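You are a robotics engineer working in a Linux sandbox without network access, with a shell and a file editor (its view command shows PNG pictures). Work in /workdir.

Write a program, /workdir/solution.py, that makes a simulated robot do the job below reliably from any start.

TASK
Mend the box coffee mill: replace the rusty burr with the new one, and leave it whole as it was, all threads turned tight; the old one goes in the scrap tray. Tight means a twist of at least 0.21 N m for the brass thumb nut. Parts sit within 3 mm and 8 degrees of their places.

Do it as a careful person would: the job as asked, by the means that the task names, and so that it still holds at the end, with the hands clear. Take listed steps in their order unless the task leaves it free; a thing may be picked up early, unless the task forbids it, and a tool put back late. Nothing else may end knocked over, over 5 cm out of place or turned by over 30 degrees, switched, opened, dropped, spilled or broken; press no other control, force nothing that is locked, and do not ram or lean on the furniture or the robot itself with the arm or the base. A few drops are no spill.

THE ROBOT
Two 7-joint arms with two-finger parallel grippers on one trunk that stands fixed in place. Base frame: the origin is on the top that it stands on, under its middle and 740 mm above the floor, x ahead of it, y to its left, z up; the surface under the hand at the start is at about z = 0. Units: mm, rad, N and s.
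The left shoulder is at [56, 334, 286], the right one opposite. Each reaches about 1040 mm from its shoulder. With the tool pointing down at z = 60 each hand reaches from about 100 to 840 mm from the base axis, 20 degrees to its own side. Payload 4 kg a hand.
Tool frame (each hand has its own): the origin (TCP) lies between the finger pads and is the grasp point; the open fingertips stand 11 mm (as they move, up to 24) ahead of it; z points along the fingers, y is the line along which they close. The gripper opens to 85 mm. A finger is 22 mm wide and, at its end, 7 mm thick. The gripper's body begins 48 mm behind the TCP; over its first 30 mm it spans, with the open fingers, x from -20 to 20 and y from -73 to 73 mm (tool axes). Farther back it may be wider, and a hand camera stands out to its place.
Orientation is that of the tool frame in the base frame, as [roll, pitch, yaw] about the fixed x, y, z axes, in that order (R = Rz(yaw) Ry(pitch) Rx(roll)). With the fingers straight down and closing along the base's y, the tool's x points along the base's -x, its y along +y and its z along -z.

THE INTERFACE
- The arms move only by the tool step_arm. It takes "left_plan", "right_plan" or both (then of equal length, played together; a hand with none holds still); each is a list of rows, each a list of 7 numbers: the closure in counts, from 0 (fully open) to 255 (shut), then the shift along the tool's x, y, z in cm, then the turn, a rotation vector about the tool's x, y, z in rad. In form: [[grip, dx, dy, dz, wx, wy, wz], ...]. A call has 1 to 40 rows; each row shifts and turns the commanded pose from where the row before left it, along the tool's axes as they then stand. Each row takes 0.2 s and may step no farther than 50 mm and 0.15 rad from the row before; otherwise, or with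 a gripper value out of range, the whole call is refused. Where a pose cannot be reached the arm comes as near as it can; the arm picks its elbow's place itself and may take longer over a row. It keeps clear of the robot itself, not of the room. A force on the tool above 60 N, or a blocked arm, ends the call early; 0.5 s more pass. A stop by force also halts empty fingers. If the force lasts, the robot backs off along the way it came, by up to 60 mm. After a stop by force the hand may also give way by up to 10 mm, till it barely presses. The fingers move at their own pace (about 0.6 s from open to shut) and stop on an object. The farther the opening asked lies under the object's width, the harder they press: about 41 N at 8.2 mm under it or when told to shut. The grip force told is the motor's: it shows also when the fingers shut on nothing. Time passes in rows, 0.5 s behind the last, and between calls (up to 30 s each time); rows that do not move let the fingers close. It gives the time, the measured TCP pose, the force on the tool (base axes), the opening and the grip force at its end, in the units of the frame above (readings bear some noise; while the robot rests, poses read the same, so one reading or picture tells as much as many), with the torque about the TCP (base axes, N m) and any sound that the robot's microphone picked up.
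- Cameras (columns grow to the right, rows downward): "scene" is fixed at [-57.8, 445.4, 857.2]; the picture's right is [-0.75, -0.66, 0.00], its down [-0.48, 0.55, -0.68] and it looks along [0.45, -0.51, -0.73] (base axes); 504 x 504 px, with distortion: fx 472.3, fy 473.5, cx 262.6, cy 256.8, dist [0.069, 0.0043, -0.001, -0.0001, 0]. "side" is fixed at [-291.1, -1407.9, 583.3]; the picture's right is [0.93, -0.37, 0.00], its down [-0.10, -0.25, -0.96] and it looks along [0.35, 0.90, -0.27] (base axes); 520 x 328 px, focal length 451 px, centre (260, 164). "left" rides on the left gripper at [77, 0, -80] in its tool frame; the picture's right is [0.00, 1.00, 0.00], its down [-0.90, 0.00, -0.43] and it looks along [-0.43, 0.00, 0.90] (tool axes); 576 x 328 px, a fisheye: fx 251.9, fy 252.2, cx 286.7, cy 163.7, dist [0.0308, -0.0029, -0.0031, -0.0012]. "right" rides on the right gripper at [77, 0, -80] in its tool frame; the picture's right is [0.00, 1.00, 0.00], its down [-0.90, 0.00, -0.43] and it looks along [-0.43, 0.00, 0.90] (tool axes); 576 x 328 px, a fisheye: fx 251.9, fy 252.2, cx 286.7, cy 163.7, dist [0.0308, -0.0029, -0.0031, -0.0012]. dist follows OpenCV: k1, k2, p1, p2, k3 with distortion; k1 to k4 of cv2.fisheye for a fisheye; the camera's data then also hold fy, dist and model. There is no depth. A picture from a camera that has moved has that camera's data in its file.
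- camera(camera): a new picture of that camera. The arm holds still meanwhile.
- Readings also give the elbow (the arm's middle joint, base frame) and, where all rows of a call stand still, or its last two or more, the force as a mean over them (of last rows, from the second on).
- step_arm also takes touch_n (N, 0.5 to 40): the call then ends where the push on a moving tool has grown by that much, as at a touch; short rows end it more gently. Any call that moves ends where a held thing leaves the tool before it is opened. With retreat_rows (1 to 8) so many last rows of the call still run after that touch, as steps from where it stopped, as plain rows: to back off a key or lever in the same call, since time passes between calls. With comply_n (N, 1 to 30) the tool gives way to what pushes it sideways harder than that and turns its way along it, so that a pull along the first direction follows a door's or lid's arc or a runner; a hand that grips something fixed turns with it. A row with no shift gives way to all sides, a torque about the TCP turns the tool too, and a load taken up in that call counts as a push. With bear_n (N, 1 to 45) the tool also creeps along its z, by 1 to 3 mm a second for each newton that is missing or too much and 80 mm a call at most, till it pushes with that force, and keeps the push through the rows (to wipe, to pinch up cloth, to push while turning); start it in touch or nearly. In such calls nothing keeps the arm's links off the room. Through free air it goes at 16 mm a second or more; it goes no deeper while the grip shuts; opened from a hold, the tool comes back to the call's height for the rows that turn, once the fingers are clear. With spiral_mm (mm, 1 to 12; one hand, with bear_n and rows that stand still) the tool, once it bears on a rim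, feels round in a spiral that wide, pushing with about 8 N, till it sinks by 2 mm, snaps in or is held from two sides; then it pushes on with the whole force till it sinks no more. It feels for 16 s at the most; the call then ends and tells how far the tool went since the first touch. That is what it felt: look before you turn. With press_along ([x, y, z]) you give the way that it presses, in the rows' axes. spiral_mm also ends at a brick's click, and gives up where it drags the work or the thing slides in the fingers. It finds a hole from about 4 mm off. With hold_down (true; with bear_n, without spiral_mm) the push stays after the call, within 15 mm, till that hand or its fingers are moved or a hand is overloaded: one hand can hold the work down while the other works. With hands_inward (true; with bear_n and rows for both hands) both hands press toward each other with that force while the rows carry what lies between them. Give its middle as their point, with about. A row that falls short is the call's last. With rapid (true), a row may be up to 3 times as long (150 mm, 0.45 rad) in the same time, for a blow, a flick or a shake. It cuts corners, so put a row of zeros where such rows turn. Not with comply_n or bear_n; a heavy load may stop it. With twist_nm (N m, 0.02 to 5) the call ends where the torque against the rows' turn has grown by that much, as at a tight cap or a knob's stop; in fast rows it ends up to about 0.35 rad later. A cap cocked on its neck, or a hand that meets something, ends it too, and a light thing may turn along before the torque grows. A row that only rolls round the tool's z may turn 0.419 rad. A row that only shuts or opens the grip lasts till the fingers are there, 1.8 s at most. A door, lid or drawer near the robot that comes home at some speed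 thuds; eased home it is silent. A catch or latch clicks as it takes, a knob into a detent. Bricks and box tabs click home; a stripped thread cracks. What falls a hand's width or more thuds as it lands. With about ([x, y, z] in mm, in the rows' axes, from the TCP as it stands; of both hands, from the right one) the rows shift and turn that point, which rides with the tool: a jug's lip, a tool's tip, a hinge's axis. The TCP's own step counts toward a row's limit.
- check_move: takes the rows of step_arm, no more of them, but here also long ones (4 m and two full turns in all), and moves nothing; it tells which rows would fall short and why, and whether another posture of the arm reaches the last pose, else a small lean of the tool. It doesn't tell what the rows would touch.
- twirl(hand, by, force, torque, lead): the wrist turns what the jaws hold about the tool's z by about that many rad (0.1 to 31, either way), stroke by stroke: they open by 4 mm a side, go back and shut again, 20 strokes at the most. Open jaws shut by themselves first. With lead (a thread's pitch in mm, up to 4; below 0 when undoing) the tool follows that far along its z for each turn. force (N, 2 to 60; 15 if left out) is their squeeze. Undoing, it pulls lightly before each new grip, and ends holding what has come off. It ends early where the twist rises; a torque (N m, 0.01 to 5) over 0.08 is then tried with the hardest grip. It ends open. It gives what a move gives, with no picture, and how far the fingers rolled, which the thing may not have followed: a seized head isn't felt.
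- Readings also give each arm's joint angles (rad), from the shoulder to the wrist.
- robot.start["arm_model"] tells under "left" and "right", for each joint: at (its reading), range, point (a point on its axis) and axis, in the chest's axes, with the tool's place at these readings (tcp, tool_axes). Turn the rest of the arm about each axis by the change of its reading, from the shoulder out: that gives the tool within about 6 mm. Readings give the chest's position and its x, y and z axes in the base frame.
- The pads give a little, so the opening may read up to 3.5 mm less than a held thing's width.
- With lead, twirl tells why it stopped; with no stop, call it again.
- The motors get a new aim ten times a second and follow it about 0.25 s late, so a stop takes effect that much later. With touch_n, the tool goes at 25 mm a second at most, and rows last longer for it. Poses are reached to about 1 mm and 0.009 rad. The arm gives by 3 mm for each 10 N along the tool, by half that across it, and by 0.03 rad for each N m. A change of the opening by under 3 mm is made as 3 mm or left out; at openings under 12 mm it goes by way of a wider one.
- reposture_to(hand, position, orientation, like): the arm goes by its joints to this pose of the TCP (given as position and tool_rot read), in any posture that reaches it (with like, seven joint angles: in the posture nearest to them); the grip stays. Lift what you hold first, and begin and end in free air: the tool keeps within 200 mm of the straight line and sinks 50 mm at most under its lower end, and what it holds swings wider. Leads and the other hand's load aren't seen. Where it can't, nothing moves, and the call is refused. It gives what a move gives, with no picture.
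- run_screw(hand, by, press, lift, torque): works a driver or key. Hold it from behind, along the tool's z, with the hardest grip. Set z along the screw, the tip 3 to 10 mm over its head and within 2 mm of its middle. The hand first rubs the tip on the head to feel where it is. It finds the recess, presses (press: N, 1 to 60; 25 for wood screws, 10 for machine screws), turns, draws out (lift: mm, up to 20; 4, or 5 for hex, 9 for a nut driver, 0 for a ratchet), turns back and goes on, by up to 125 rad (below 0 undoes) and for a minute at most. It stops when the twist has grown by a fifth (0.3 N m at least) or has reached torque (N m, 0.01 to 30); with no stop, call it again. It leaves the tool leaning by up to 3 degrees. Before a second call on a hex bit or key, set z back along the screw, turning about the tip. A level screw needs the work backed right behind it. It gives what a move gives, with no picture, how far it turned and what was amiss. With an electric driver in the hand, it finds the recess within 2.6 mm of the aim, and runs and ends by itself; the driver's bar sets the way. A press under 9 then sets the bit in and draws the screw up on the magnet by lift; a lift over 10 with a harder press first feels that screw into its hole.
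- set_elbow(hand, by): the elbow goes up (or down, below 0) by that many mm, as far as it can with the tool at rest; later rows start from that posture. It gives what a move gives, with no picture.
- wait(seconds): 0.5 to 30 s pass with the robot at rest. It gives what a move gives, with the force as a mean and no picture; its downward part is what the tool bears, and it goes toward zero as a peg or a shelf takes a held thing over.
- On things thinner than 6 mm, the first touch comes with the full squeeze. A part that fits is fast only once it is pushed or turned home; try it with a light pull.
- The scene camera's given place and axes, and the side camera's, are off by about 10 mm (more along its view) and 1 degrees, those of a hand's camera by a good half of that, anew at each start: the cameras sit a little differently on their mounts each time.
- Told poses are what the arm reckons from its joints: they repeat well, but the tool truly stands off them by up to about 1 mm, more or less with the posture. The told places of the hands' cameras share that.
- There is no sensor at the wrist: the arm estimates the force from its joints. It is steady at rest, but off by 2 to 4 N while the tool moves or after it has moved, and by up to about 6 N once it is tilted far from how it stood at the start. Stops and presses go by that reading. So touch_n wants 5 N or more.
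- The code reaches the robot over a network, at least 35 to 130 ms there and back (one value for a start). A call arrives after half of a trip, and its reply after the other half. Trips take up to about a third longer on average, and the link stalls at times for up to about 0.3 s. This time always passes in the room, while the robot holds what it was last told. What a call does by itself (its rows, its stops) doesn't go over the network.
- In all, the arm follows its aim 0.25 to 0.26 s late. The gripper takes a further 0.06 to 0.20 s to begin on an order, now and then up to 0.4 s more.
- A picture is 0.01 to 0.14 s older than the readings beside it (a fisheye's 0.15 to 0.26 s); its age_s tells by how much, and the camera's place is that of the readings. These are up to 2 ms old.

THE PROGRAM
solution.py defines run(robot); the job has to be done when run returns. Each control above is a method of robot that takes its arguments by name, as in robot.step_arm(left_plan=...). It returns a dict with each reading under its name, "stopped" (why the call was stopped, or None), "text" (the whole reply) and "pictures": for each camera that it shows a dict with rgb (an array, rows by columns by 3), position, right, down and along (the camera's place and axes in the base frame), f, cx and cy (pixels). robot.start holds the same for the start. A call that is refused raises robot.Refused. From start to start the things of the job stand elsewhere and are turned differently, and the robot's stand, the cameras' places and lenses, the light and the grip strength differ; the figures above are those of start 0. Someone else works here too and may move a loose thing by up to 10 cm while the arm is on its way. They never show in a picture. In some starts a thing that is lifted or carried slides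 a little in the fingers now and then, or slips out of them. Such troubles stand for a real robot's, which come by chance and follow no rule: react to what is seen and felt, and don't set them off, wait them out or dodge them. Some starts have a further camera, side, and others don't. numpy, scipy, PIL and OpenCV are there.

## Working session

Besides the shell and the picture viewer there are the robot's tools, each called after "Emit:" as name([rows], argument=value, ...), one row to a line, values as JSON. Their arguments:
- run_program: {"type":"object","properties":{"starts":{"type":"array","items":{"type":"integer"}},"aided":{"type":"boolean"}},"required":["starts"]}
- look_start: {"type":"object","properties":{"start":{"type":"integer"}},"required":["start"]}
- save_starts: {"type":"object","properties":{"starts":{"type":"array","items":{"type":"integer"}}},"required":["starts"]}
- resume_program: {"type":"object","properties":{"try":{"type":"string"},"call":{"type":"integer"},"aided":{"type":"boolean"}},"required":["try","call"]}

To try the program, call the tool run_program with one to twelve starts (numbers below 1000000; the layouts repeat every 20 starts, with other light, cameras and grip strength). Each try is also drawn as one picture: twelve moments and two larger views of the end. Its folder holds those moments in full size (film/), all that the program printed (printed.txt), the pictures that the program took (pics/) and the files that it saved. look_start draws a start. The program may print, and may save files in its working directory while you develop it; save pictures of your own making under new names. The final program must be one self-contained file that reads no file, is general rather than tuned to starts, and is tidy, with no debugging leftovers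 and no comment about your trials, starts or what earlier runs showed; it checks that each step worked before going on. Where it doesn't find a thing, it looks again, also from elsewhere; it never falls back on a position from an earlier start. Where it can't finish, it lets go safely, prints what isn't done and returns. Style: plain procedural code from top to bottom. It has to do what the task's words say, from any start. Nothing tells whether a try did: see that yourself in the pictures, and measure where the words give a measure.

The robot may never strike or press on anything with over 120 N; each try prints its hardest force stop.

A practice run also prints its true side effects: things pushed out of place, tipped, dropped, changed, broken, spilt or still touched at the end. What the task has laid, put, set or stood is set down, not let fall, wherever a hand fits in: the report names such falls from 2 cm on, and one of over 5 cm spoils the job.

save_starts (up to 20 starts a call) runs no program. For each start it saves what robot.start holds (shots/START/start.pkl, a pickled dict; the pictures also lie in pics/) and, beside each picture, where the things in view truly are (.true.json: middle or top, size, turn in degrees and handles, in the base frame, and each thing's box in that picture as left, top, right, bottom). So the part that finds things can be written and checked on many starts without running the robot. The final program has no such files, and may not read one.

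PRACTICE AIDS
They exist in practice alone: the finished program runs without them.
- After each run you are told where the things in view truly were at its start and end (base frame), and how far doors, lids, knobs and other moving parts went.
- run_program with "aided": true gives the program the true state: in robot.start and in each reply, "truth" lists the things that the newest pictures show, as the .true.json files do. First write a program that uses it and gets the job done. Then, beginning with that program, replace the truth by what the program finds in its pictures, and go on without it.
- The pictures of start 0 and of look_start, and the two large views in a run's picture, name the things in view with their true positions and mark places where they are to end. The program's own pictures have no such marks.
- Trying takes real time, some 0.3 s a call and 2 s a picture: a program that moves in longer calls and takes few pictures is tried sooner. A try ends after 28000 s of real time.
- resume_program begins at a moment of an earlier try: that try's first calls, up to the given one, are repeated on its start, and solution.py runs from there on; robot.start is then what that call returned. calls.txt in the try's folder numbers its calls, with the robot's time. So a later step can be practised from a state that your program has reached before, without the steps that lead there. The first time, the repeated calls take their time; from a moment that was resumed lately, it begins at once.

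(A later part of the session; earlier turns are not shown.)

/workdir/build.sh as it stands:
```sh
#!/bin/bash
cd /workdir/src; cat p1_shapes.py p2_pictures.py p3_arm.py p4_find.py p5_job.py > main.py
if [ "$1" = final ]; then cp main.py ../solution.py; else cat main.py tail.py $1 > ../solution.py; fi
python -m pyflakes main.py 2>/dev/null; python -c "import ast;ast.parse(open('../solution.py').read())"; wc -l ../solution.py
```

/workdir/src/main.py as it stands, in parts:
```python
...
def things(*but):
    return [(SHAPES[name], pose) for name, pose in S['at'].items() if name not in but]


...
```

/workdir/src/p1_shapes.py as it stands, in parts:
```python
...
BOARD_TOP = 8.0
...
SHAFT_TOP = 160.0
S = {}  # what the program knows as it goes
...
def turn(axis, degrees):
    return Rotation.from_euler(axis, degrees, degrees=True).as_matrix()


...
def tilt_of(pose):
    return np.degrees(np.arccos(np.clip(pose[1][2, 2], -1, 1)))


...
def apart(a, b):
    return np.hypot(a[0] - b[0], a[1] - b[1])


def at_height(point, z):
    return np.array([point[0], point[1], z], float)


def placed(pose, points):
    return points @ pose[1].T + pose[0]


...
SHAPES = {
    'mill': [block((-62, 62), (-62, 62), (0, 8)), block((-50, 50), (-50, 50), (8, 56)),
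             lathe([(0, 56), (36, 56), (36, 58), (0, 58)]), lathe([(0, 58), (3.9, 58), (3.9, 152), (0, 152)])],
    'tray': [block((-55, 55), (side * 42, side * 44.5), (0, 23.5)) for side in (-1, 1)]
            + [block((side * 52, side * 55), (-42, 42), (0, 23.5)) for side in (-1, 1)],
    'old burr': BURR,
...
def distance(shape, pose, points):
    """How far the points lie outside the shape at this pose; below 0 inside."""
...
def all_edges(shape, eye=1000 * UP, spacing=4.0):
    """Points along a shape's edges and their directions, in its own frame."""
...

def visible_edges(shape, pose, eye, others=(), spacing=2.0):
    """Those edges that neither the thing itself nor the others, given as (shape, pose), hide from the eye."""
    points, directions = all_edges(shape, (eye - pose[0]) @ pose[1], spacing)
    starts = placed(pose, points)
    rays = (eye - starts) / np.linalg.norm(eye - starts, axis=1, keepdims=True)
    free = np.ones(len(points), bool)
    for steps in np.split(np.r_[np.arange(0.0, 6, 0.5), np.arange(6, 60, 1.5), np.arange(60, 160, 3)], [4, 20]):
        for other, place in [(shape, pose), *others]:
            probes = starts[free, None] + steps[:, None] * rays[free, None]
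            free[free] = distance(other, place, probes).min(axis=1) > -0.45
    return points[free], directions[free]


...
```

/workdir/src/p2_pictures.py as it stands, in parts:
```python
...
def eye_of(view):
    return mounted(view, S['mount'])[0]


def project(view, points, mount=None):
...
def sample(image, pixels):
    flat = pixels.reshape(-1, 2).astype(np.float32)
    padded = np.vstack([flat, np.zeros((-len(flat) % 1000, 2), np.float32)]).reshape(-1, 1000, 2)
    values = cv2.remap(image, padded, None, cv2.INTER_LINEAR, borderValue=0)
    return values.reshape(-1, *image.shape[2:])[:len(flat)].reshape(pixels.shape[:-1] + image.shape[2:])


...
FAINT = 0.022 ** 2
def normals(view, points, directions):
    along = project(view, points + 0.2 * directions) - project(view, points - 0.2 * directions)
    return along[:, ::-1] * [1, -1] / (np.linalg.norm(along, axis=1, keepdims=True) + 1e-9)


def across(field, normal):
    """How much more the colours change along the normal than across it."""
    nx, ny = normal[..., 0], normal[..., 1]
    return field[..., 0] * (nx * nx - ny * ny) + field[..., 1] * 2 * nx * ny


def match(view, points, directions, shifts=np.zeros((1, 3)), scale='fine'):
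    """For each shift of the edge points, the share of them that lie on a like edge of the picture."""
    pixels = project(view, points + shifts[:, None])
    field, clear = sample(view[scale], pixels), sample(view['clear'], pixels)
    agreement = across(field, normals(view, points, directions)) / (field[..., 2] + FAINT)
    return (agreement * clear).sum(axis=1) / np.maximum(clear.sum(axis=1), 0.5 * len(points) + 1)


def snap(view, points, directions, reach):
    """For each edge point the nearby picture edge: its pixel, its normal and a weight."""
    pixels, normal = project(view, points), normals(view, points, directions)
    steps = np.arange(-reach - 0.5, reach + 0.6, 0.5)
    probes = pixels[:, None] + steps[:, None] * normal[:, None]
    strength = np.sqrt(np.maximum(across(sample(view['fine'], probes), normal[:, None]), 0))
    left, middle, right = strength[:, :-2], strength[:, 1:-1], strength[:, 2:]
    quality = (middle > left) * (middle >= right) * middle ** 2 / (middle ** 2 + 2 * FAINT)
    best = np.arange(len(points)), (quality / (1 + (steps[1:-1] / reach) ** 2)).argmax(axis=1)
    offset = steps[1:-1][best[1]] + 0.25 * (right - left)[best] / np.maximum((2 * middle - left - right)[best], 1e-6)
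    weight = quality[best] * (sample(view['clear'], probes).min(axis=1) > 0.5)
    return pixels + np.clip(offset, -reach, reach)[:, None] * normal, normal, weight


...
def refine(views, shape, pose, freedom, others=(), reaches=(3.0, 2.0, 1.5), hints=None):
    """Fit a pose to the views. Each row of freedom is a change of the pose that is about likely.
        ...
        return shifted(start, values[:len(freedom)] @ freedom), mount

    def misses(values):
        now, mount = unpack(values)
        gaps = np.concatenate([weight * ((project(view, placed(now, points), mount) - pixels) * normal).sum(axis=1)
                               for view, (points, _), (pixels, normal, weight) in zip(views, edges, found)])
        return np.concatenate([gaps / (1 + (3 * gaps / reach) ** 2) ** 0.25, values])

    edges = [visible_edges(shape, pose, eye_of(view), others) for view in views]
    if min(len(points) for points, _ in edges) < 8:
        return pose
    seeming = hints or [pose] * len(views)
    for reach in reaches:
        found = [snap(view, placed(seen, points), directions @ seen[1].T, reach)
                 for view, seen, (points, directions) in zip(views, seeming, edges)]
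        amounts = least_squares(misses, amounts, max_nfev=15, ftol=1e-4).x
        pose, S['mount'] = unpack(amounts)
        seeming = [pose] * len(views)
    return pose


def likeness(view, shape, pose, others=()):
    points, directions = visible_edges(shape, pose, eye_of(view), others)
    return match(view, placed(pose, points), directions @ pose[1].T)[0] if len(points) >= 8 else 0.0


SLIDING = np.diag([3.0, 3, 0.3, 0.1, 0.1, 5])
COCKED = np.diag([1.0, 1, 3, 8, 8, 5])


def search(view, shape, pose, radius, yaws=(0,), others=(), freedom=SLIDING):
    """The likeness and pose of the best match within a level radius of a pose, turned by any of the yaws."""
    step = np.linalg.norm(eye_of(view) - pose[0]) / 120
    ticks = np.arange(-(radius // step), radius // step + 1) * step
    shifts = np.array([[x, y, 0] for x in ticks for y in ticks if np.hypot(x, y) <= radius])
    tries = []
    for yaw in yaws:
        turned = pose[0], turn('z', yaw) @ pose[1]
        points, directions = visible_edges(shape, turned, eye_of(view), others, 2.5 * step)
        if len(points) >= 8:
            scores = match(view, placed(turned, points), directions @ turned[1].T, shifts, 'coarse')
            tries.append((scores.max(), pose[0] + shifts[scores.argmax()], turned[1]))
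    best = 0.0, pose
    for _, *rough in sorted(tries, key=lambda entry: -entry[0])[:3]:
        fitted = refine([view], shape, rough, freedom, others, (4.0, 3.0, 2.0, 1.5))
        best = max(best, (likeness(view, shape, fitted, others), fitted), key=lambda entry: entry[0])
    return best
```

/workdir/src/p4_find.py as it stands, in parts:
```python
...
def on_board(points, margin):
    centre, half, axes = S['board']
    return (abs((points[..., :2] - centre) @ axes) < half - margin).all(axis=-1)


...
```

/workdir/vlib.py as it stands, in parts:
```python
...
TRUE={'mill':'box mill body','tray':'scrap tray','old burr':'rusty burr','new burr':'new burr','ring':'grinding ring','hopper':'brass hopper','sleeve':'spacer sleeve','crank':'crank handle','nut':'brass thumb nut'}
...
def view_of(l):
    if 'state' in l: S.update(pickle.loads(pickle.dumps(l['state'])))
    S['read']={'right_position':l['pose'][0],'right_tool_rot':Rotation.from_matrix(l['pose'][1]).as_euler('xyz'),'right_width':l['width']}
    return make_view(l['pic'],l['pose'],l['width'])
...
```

View /tmp/a.png

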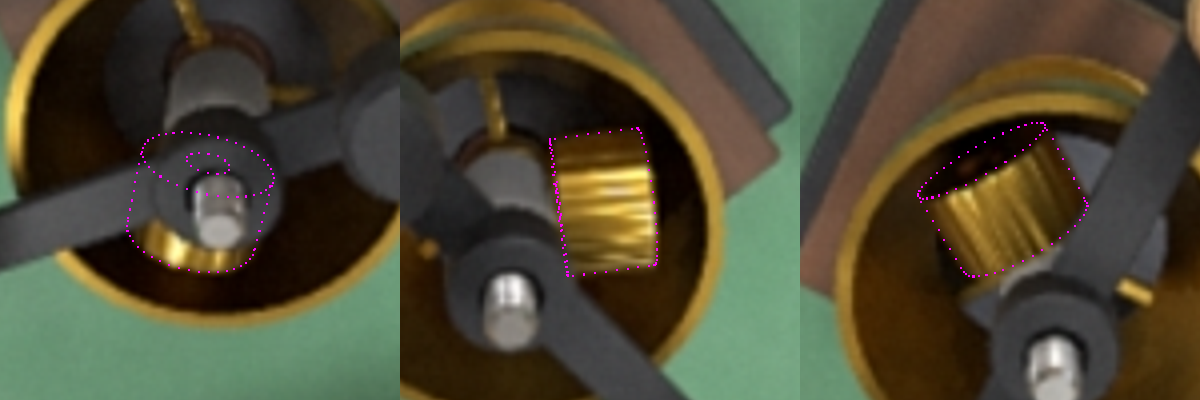

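```bash
cd /workdir && mkdir -p bak && cp -r src bak/src_020 && python - <<'E'
def sub(f,a,b):
    s=open(f).read(); assert s.count(a)==1,(f,a,s.count(a)); open(f,'w').write(s.replace(a,b))
def cut(f,a,b,new):
    s=open(f).read(); i=s.index(a); j=s.index(b,i) if b else len(s); open(f,'w').write(s[:i]+new+s[j:])

p='src/p2_pictures.py'
cut(p,"def match(","def snap(",'''def agreement(view, points, directions, shifts=0.0, scale='fine'):
    """How many of the edge points lie on a like edge of the picture, and how many are in view, for each shift."""
    pixels = project(view, points + shifts)
    field, clear = sample(view[scale], pixels), sample(view['clear'], pixels)
    alike = across(field, normals(view, points, directions)) / (field[..., 2] + FAINT)
    return (alike * clear).sum(axis=-1), clear.sum(axis=-1)


def match(view, pose, edges, shifts=0.0, scale='fine'):
    """The share of a thing's edges that the picture shows, for each shift of its pose."""
    alike, in_view = agreement(view, placed(pose, edges[0]), edges[1] @ pose[1].T, shifts, scale)
    return alike / np.maximum(in_view, 0.5 * len(edges[0]) + 1)


''')
sub(p,"""    points, directions = visible_edges(shape, pose, eye_of(view), others)
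    return match(view, placed(pose, points), directions @ pose[1].T)[0] if len(points) >= 8 else 0.0
""","""    edges = visible_edges(shape, pose, eye_of(view), others)
    return match(view, pose, edges) if len(edges[0]) >= 8 else 0.0
""")
sub(p,"""SLIDING = np.diag([3.0, 3, 0.3, 0.1, 0.1, 5])
COCKED = np.diag([1.0, 1, 3, 8, 8, 5])


def search(view, shape, pose, radius, yaws=(0,), others=(), freedom=SLIDING):""","""def search(view, shape, pose, radius, yaws=(0,), others=()):""")
sub(p,"""        points, directions = visible_edges(shape, turned, eye_of(view), others, 2.5 * step)
        if len(points) >= 8:
            scores = match(view, placed(turned, points), directions @ turned[1].T, shifts, 'coarse')
""","""        edges = visible_edges(shape, turned, eye_of(view), others, 2.5 * step)
        if len(edges[0]) >= 8:
            scores = match(view, turned, edges, shifts[:, None], 'coarse')
""")
sub(p,"refine([view], shape, rough, freedom, others,","refine([view], shape, rough, np.diag([3, 3, 0.3, 0.1, 0.1, 5]), others,")
sub(p,"""    edges = [visible_edges(shape, pose, eye_of(view), others) for view in views]
    if min(len(points) for points, _ in edges) < 8:
        return pose
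    seeming = hints or [pose] * len(views)
""","""    edges = [visible_edges(shape, pose, eye_of(view), others) for view in views]
    if max(len(points) for points, _ in edges) < 8:
        return pose
    seeming = hints or [pose] * len(views)
""")
sub(p,"""    values = cv2.remap(image, padded, None, cv2.INTER_LINEAR, borderValue=0)""","""    values = cv2.remap(image, padded, None, cv2.INTER_LINEAR, borderValue=0)""")
sub(p,"np.zeros((-len(flat) % 1000, 2), np.float32)","np.zeros((1000 - len(flat) % 1000, 2), np.float32)")
E
cat > src/p4b_lost.py <<'E'


# ---------------------------------------------------------------- finding a part that has fallen or been moved

CELL = 3.0
TUMBLING = np.diag([3.0, 3, 3, 10, 10, 10])


def postures(name):
    """The orientations in which a part is looked for."""
    if name == 'crank':
        leans = [turn('x', 90), turn('x', -90)] + [turn('y', pitch) for pitch in (-10, 0, 10, 20)]
        return [turn('z', yaw) @ lean for lean in leans for yaw in range(0, 360, 10)]
    return [turn('z', yaw) @ turn('x', tilt) for tilt in np.arange(0, 91 if name == 'sleeve' else 181, 22.5)
            for yaw in np.linspace(0, 360, int(15 * np.sin(np.radians(tilt))) + 1, endpoint=False)]


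def resting_places(name, point, radius, others):
    """For each posture, the places of the part's foot near the point at which it lies on something or on the shaft."""
    outline = all_edges(SHAPES[name], spacing=6)[0]
    outline = outline[np.hypot(outline[:, 0], outline[:, 1]) > 6]
    middle = middle_of(name)
    pad, side, top = int(np.linalg.norm(outline - middle, axis=1).max() / CELL) + 2, int(radius / CELL), 60
    grid = np.mgrid[-side - pad:side + pad + 1, -side - pad:side + pad + 1, -pad:top + pad]
    cells = at_height(point, 0) + CELL * np.moveaxis(grid, 0, -1)
    solid = cells[..., 2] < np.where(on_board(cells, 0), BOARD_TOP, 0) - 1
    for shape, pose in others:
        solid |= distance(shape, pose, cells) < -0.8
    shaft = [at_height(S['at']['mill'][0], z) for z in np.arange(S['seats'][name], SHAFT_TOP, CELL)]
    for axes in postures(name):
        blocked = np.zeros((2 * side + 1, 2 * side + 1, top), bool)
        for x, y, z in np.unique(((outline - middle) @ axes.T / CELL).round().astype(int), axis=0) + pad:
            blocked |= solid[x:x + 2 * side + 1, y:y + 2 * side + 1, z:z + top]
        feet = cells[pad:-pad, pad:-pad, pad + 1:-pad][blocked[..., :-1] & ~blocked[..., 1:]] - axes @ middle
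        if len(feet):
            yield axes, feet
        if axes[2, 2] > 0.9 and apart(point, shaft[0]) < radius:
            yield axes, np.array(shaft)


def without_known_edges(view):
    """The view with those edges blanked that the known things explain."""
    fresh = np.ones_like(view['clear'])
    for name, pose in S['at'].items():
        points = visible_edges(SHAPES[name], pose, eye_of(view), things(name))[0]
        for pixel in project(view, placed(pose, points)).round().astype(int):
            cv2.circle(fresh, pixel.tolist(), 2, 0, -1)
    return {**view, 'clear': view['clear'] * fresh}


def weigh(views, shape, pose, others):
    """The evidence for a pose in the views, which grows with the edges that it explains, its likeness, and the pose."""
    alike = in_view = 0.0
    for view in views:
        points, directions = visible_edges(shape, pose, eye_of(view), others)
        counts = agreement(view, placed(pose, points), directions @ pose[1].T)
        alike, in_view = alike + counts[0], in_view + counts[1]
    return alike - 0.3 * in_view, alike / (in_view + 10), pose


def fit_anyhow(views, name, point, radius):
    """The evidence, likeness and pose of the best fit of a part that lies in any way near the point."""
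    shape, tries = SHAPES[name], []
    others = [entry for entry in things(name) if apart(entry[1][0], point) < radius + 160]
    blanked = [without_known_edges(view) for view in views]
    for axes, feet in resting_places(name, point, radius, others):
        pose = np.median(feet, axis=0), axes
        scores = sum(match(view, pose, visible_edges(shape, pose, eye_of(view), (), 5), (feet - pose[0])[:, None], 'coarse')
                     for view in blanked)
        second = np.where(np.linalg.norm(feet - feet[scores.argmax()], axis=1) > 8, scores, -1).argmax()
        tries += [(scores[best], 0, (feet[best], axes)) for best in {scores.argmax(), second}]
    for count, reaches in ((60, (4, 2.5)), (8, (3, 2, 1.5))):
        tries = [weigh(blanked, shape, refine(views, shape, pose, TUMBLING, others, reaches), others)
                 for _, _, pose in sorted(tries, key=lambda entry: -entry[0])[:count]]
    return max(tries, key=lambda entry: entry[0], default=(0, 0, None))
E
python - <<'E'
p='/workdir/src/p1_shapes.py'
s=open(p).read()
s=s.replace('''def visible_edges(''','''def middle_of(name):
    outline = all_edges(SHAPES[name])[0]
    return (outline.min(axis=0) + outline.max(axis=0)) / 2


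def visible_edges(''')
open(p,'w').write(s)
E
sed -i 's/p4_find.py p5_job.py/p4_find.py p4b_lost.py p5_job.py/' build.sh; ./build.sh
cat > loc2.py <<'E'
from vlib import *
def show(tag,r,name,c,t0):
    print(tag,'%.0fs ev %.0f like %.2f'%(time.time()-t0,r[0],r[1]),'err',(placed(r[2],middle_of(name))-c).round(),'tilt %.0f'%tilt_of(r[2]),flush=True)
mode=sys.argv[1]
for st in (0,1,2,6,8,9,10,11,13,18):
    L=pickle.load(open(f'runs/019_start{st}/log.pkl','rb'))
    for name in ('nut','crank','sleeve','hopper','ring','old burr'):
        ls=[l for l in L if l['tag'].endswith('drop '+name)]
        if len(ls)<3: continue
        vs=[view_of(l) for l in ls]; t=None
        for l in ls: t=l['truth'].get(TRUE[name],t)
        if t is None: continue
        c=np.array(t['centre']); m=S['at']['mill'][0]; t0=time.time()
        if mode=='true':
            show(f"{st} {name} {(c-at_height(m,0)).round()} tilt {t['tilt']}:",fit_anyhow(vs,name,m if apart(c,m)<40 else c+[8,-8,0],45),name,c,t0)
        else:
            if apart(c,m)>85: show(f'{st} absent {name} at mill',fit_anyhow(vs,name,m,45),name,at_height(m,0),t0)
            if name=='nut' and st<7 or name=='crank' and st>9:
                S['at'].pop('new burr'); t0=time.time()
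                show(f'{st} absent new burr at {name}',fit_anyhow(vs,'new burr',c,45),'new burr',c,t0)
E
export OMP_NUM_THREADS=1; (timeout 570 python loc2.py true > /tmp/o1.txt 2>&1 &) ; timeout 570 python loc2.py absent > /tmp/o2.txt 2>&1; cat /tmp/o1.txt /tmp/o2.txt
```

```text
1459 ../solution.py
0 nut [-17.  -7. 113.] tilt 92: 11s ev 44 like 0.68 err [0. 0. 1.] tilt 91
0 crank [-118. -101.   19.] tilt 90: 36s ev 231 like 0.55 err [ 1.  1. -1.] tilt 92
1 nut [-17. -10. 114.] tilt 92: 11s ev 47 like 0.66 err [ 0. -1.  1.] tilt 88
1 crank [ 23. -24. 118.] tilt 151: 46s ev 80 like 0.41 err [ 6. -7. 18.] tilt 18
2 nut [ 18.  -7. 113.] tilt 90: 11s ev 63 like 0.68 err [1. 1. 0.] tilt 91
2 crank [-87. -49.  19.] tilt 90: 37s ev 239 like 0.57 err [-2. -1. -1.] tilt 106
6 nut [ -31. -234.   22.] tilt 90: 6s ev 49 like 0.71 err [-2. -1. -2.] tilt 49
6 crank [103.  -1.  19.] tilt 90: 43s ev 293 like 0.62 err [ 1.  0. -1.] tilt 94
6 sleeve [ 10. -73.  24.] tilt 119: 8s ev 57 like 0.71 err [ 1.  0. -0.] tilt 117
6 hopper [  38. -109.   26.] tilt 180: 28s ev 637 like 0.77 err [1. 1. 0.] tilt 180
6 ring [114. -61.  21.] tilt 180: 11s ev 391 like 0.82 err [ 1. -1. -2.] tilt 180
6 old burr [ 18. -14.  78.] tilt 0: 7s ev 89 like 0.64 err [ 4. -0.  1.] tilt 13
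8 nut [  1. -34. 145.] tilt 4: 10s ev 54 like 0.66 err [ 1. -0.  1.] tilt 11
9 nut [-20. -17. 136.] tilt 71: 12s ev 43 like 0.57 err [1. 1. 1.] tilt 70
9 crank [-119.  -92.   19.] tilt 90: 42s ev 298 like 0.60 err [ 0.  1. -0.] tilt 95
10 nut [-20. -18. 136.] tilt 58: 14s ev 35 like 0.49 err [-1.  1. -1.] tilt 126
10 crank [ 15. -91.  53.] tilt 36: 50s ev 54 like 0.37 err [  1. -29. -17.] tilt 10
10 sleeve [  -2. -129.   18.] tilt 90: 7s ev 98 like 0.64 err [1. 2. 1.] tilt 89
10 hopper [ -44. -125.   27.] tilt 179: 30s ev 501 like 0.68 err [1. 1. 0.] tilt 180
10 ring [  26. -122.   29.] tilt 18: 13s ev 254 like 0.76 err [ 1.  1. -1.] tilt 17
10 old burr [-77. -63.  25.] tilt 20: 8s ev 141 like 0.76 err [1. 1. 1.] tilt 20
11 nut [-17.  -8. 114.] tilt 91: 11s ev 46 like 0.68 err [ 0.  0. -1.] tilt 87
11 crank [ -54. -129.   19.] tilt 90: 44s ev 244 like 0.56 err [-0.  1. -1.] tilt 90
13 nut [ 17. -10. 114.] tilt 93: 12s ev 43 like 0.64 err [-0. -1. -1.] tilt 90
0 absent new burr at nut 12s ev 16 like 0.40 err [-2. -0. -1.] tilt 5
0 absent crank at mill 39s ev -64 like 0.04 err [36. 10. 66.] tilt 89
1 absent new burr at nut 11s ev 25 like 0.48 err [ -3. -10.  -1.] tilt 150
2 absent new burr at nut 10s ev 24 like 0.45 err [ 4. -1. -4.] tilt 111
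2 absent crank at mill 45s ev -60 like 0.12 err [-9. 40. 77.] tilt 90
6 absent nut at mill 12s ev 8 like 0.38 err [  9. -45.  72.] tilt 21
6 absent new burr at nut 9s ev 51 like 0.51 err [-30. -17.  -3.] tilt 11
6 absent crank at mill 47s ev -61 like 0.13 err [27.  1. 76.] tilt 98
6 absent hopper at mill 28s ev 10 like 0.32 err [ 1. -2. 75.] tilt 172
6 absent ring at mill 11s ev -18 like 0.25 err [ 4.  7. 76.] tilt 172
9 absent crank at mill 44s ev -41 like 0.16 err [24. -2. 72.] tilt 88
10 absent crank at mill 51s ev -47 like 0.18 err [ 24. -13.  84.] tilt 90
10 absent new burr at crank 14s ev 24 like 0.37 err [  0. -47. -36.] tilt 23
10 absent sleeve at mill 8s ev 8 like 0.33 err [ -8. -12. 115.] tilt 73
10 absent hopper at mill 24s ev -27 like 0.24 err [-0. -2. 77.] tilt 174
10 absent ring at mill 8s ev -10 like 0.26 err [ 4. -0. 79.] tilt 24
10 absent old burr at mill 5s ev -16 like 0.21 err [ 31. -36.  75.] tilt 117
11 absent crank at mill 41s ev -29 like 0.05 err [44. 21. 14.] tilt 91
11 absent new burr at crank 8s ev 39 like 0.41 err [ -6. -46.   8.] tilt 66
13 absent crank at mill 39s ev -75 like 0.00 err [-33. -15.  75.] tilt 5
13 absent new burr at crank 8s ev 40 like 0.41 err [-11. -47.  -3.] tilt 26
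18 absent crank at mill 39s ev -44 like 0.16 err [-25. -30.  78.] tilt 8
18 absent new burr at crank 9s ev 46 like 0.44 err [-46.   7.  -9.] tilt 14
```

```bash
cd /workdir && grep -h "recognise" runs/020_start*/trace.txt | awk '{n=$3; s=$4; if ($4=="burr") {n=$3" "$4; s=$5}; a[n]=a[n]" "s} END{for(k in a) print k,a[k]}' | cut -c1-260; grep -h "check_on_shaft" runs/020_start*/trace.txt | awk '{n=$3; r=$4; s=$5; if ($4=="burr") {n=$3" "$4; r=$5; s=$6}; a[n]=a[n]" "(r=="True"?"":"!")s} END{for(k in a) print k,a[k]}' | cut -c1-260;  grep -h "check_grasp" runs/020_start*/trace.txt | awk '{printf "%s%s ",($3=="True"?"":"!"),$4}'; echo; grep -h "check_mill" runs/020_start*/trace.txt | awk '$4<0.6 {printf "%s%s ",($3=="True"?"":"!"),$4}'; echo; grep -h "strangers" runs/020_start*/trace.txt; grep -h "spot_tray" runs/020_start*/trace.txt | grep False
```

```text
hopper  0.89 0.87 0.87 0.88 0.87 0.87 0.87 0.86 0.86 0.86 0.87 0.88 0.87 0.86 0.86 0.86 0.86 0.86 0.86 0.88 0.88 0.86 0.86
nut  0.83 0.83 0.83 0.85 0.81 0.87 0.85 0.85 0.86 0.9 0.86 0.82 0.86 0.84 0.87 0.85 0.87 0.86 0.85 0.84 0.81 0.86 0.85 0.85 0.85
ring  0.86 0.85 0.86 0.9 0.9 0.81 0.81 0.84 0.84 0.85 0.88 0.84 0.84 0.85 0.85 0.84 0.84 0.85 0.86 0.84 0.84 0.88 0.85
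new burr  0.75 0.28 0.57 0.56 0.57 0.56 0.56 0.57 0.57 0.57 0.56 0.56 0.57 0.57 0.62 0.56 0.74 0.61 0.71 0.64 0.81 0.63 0.73 0.65 0.66 0.65 0.68 0.63 0.77 0.62 0.69 0.62 0.75 0.64 0.75 0.6
old burr  0.72 0.7 0.76 0.68 0.82 0.72 0.85 0.72 0.84 0.7 0.83 0.71 0.79 0.86 0.74 0.84 0.71 0.84 0.76 0.85 0.73 0.85
crank  0.81 0.78 0.79 0.8 0.79 0.78 0.79 0.78 0.78 0.78 0.79 0.81 0.8 0.79 0.8 0.79 0.79 0.78 0.77 0.8 0.8 0.81 0.8
sleeve  0.87 0.85 0.84 0.89 0.88 0.84 0.83 0.9 0.89 0.9 0.9 0.87 0.87 0.84 0.86 0.9 0.9 0.85 0.85 0.89 0.9 0.88 0.87
nut  0.81 0.74 0.78 0.79 0.73 0.77 0.79 0.81 0.74 0.77
hopper  0.82 0.81 0.81 0.83 0.8 0.82 0.82 0.81 0.8 0.83 0.81 0.8 0.83 0.83 0.81 0.83 0.84 0.83 0.81 0.83 0.82 0.81 0.85 0.85 0.81 0.81 0.81 0.83 0.82 0.82 0.83 0.82 0.84
new burr  0.52 0.48 0.58 0.54 0.49 0.47 0.5 0.54 0.54 0.53 0.55
ring  0.98 0.97 0.92 0.97 0.93 0.97 0.93 0.97 0.91 0.97 0.94 0.98 0.95 0.97 0.93 0.97 0.94 0.97 0.92 0.97 0.95 0.97 0.94
old burr  0.75 0.64 0.64 0.61 0.68 0.62 0.63 0.6 0.61 0.67 0.57 0.67 0.71 0.7
crank  0.69 0.7 0.66 0.7 0.73 0.66 0.66 0.64 0.74 0.68 0.65 0.66 0.72 0.68 0.65 0.71 0.72 0.66 0.68 0.67 0.74 0.67 0.66 0.68 0.69 0.65 0.7 0.65 0.65 0.65 0.69 0.7 0.65 0.66 0.72 0.73 0.68 0.69 0.66 0.71 0.68 0.67 0.68 0.69 0.66
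sleeve  0.81 0.84 0.78 0.8 0.8 0.79 0.7 0.83 0.78 0.77 0.74 0.79 0.75 0.82 0.79 0.79 0.69 0.81 0.75 0.83 0.77 0.77 0.73
0.63 0.53 0.85 0.77 0.82 0.79 0.68 0.57 0.72 0.7 0.77 0.66 0.54 0.55 0.84 0.82 0.79 0.77 0.76 0.66 0.76 0.73 0.77 0.65 0.62 0.62 0.84 0.79 0.81 0.8 0.71 0.62 0.78 0.71 0.82 0.7 0.55 0.59 0.87 0.8 0.8 0.79 0.53 0.69 0.76 0.64 0.81 0.64 0.56 0.62 0.83 0.83 0.82 0.81 0.74 0.66 0.8 0.72 0.75 0.65 0.56 0.55 0.84 0.82 0.83 0.82 0.7 0.71 0.78 0.73 0.82 0.48 0.57 0.83 0.74 0.82 0.81 0.67 0.65 0.76 0.7 0.8 0.62 0.5 0.54 0.88 0.82 0.83 0.82 0.61 0.64 0.79 0.65 0.78 0.73 0.5 0.54 0.82 0.78 0.79 0.75 0.73 0.66 0.77 0.71 0.83 0.73 0.47 0.49 0.86 0.77 0.8 0.77 0.76 0.69 0.84 0.7 0.77 0.7 0.6 0.62 0.87 0.81 0.83 0.82 0.73 0.72 0.79 0.7 0.74 0.68 
0.57 0.59 0.56 0.59 0.58 0.57 0.58 0.59 0.56 0.57 0.56 0.58 0.58 
[27|4] strangers  [[207.0, -65.0], [276.0, -153.0]]
[35|4] strangers  [[201.0, -159.0]]
[27|4] strangers  [[182.0, -51.0]]
[27|4] strangers  [[201.0, -87.0]]
[25|4] strangers  [[236.0, 59.0]]
[426|39] strangers  [[255.0, 123.0]]
[26|4] strangers  [[213.0, 104.0]]
[34|5] strangers  [[264.0, -180.0]]
[437|41] strangers  []
[440|42] strangers  []
[444|43] strangers  []
[447|44] strangers  []
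[452|45] strangers  []
[37|5] strangers  [[239.0, -239.0]]
[25|4] strangers  [[203.0, 54.0]]
[35|5] strangers  [[254.0, -88.0]]
[27|4] strangers  [[204.0, -71.0]]
[27|4] strangers  [[189.0, 31.0]]
[28|4] spot_tray  False 
[32|4] spot_tray  False 
[29|4] spot_tray  False 
```

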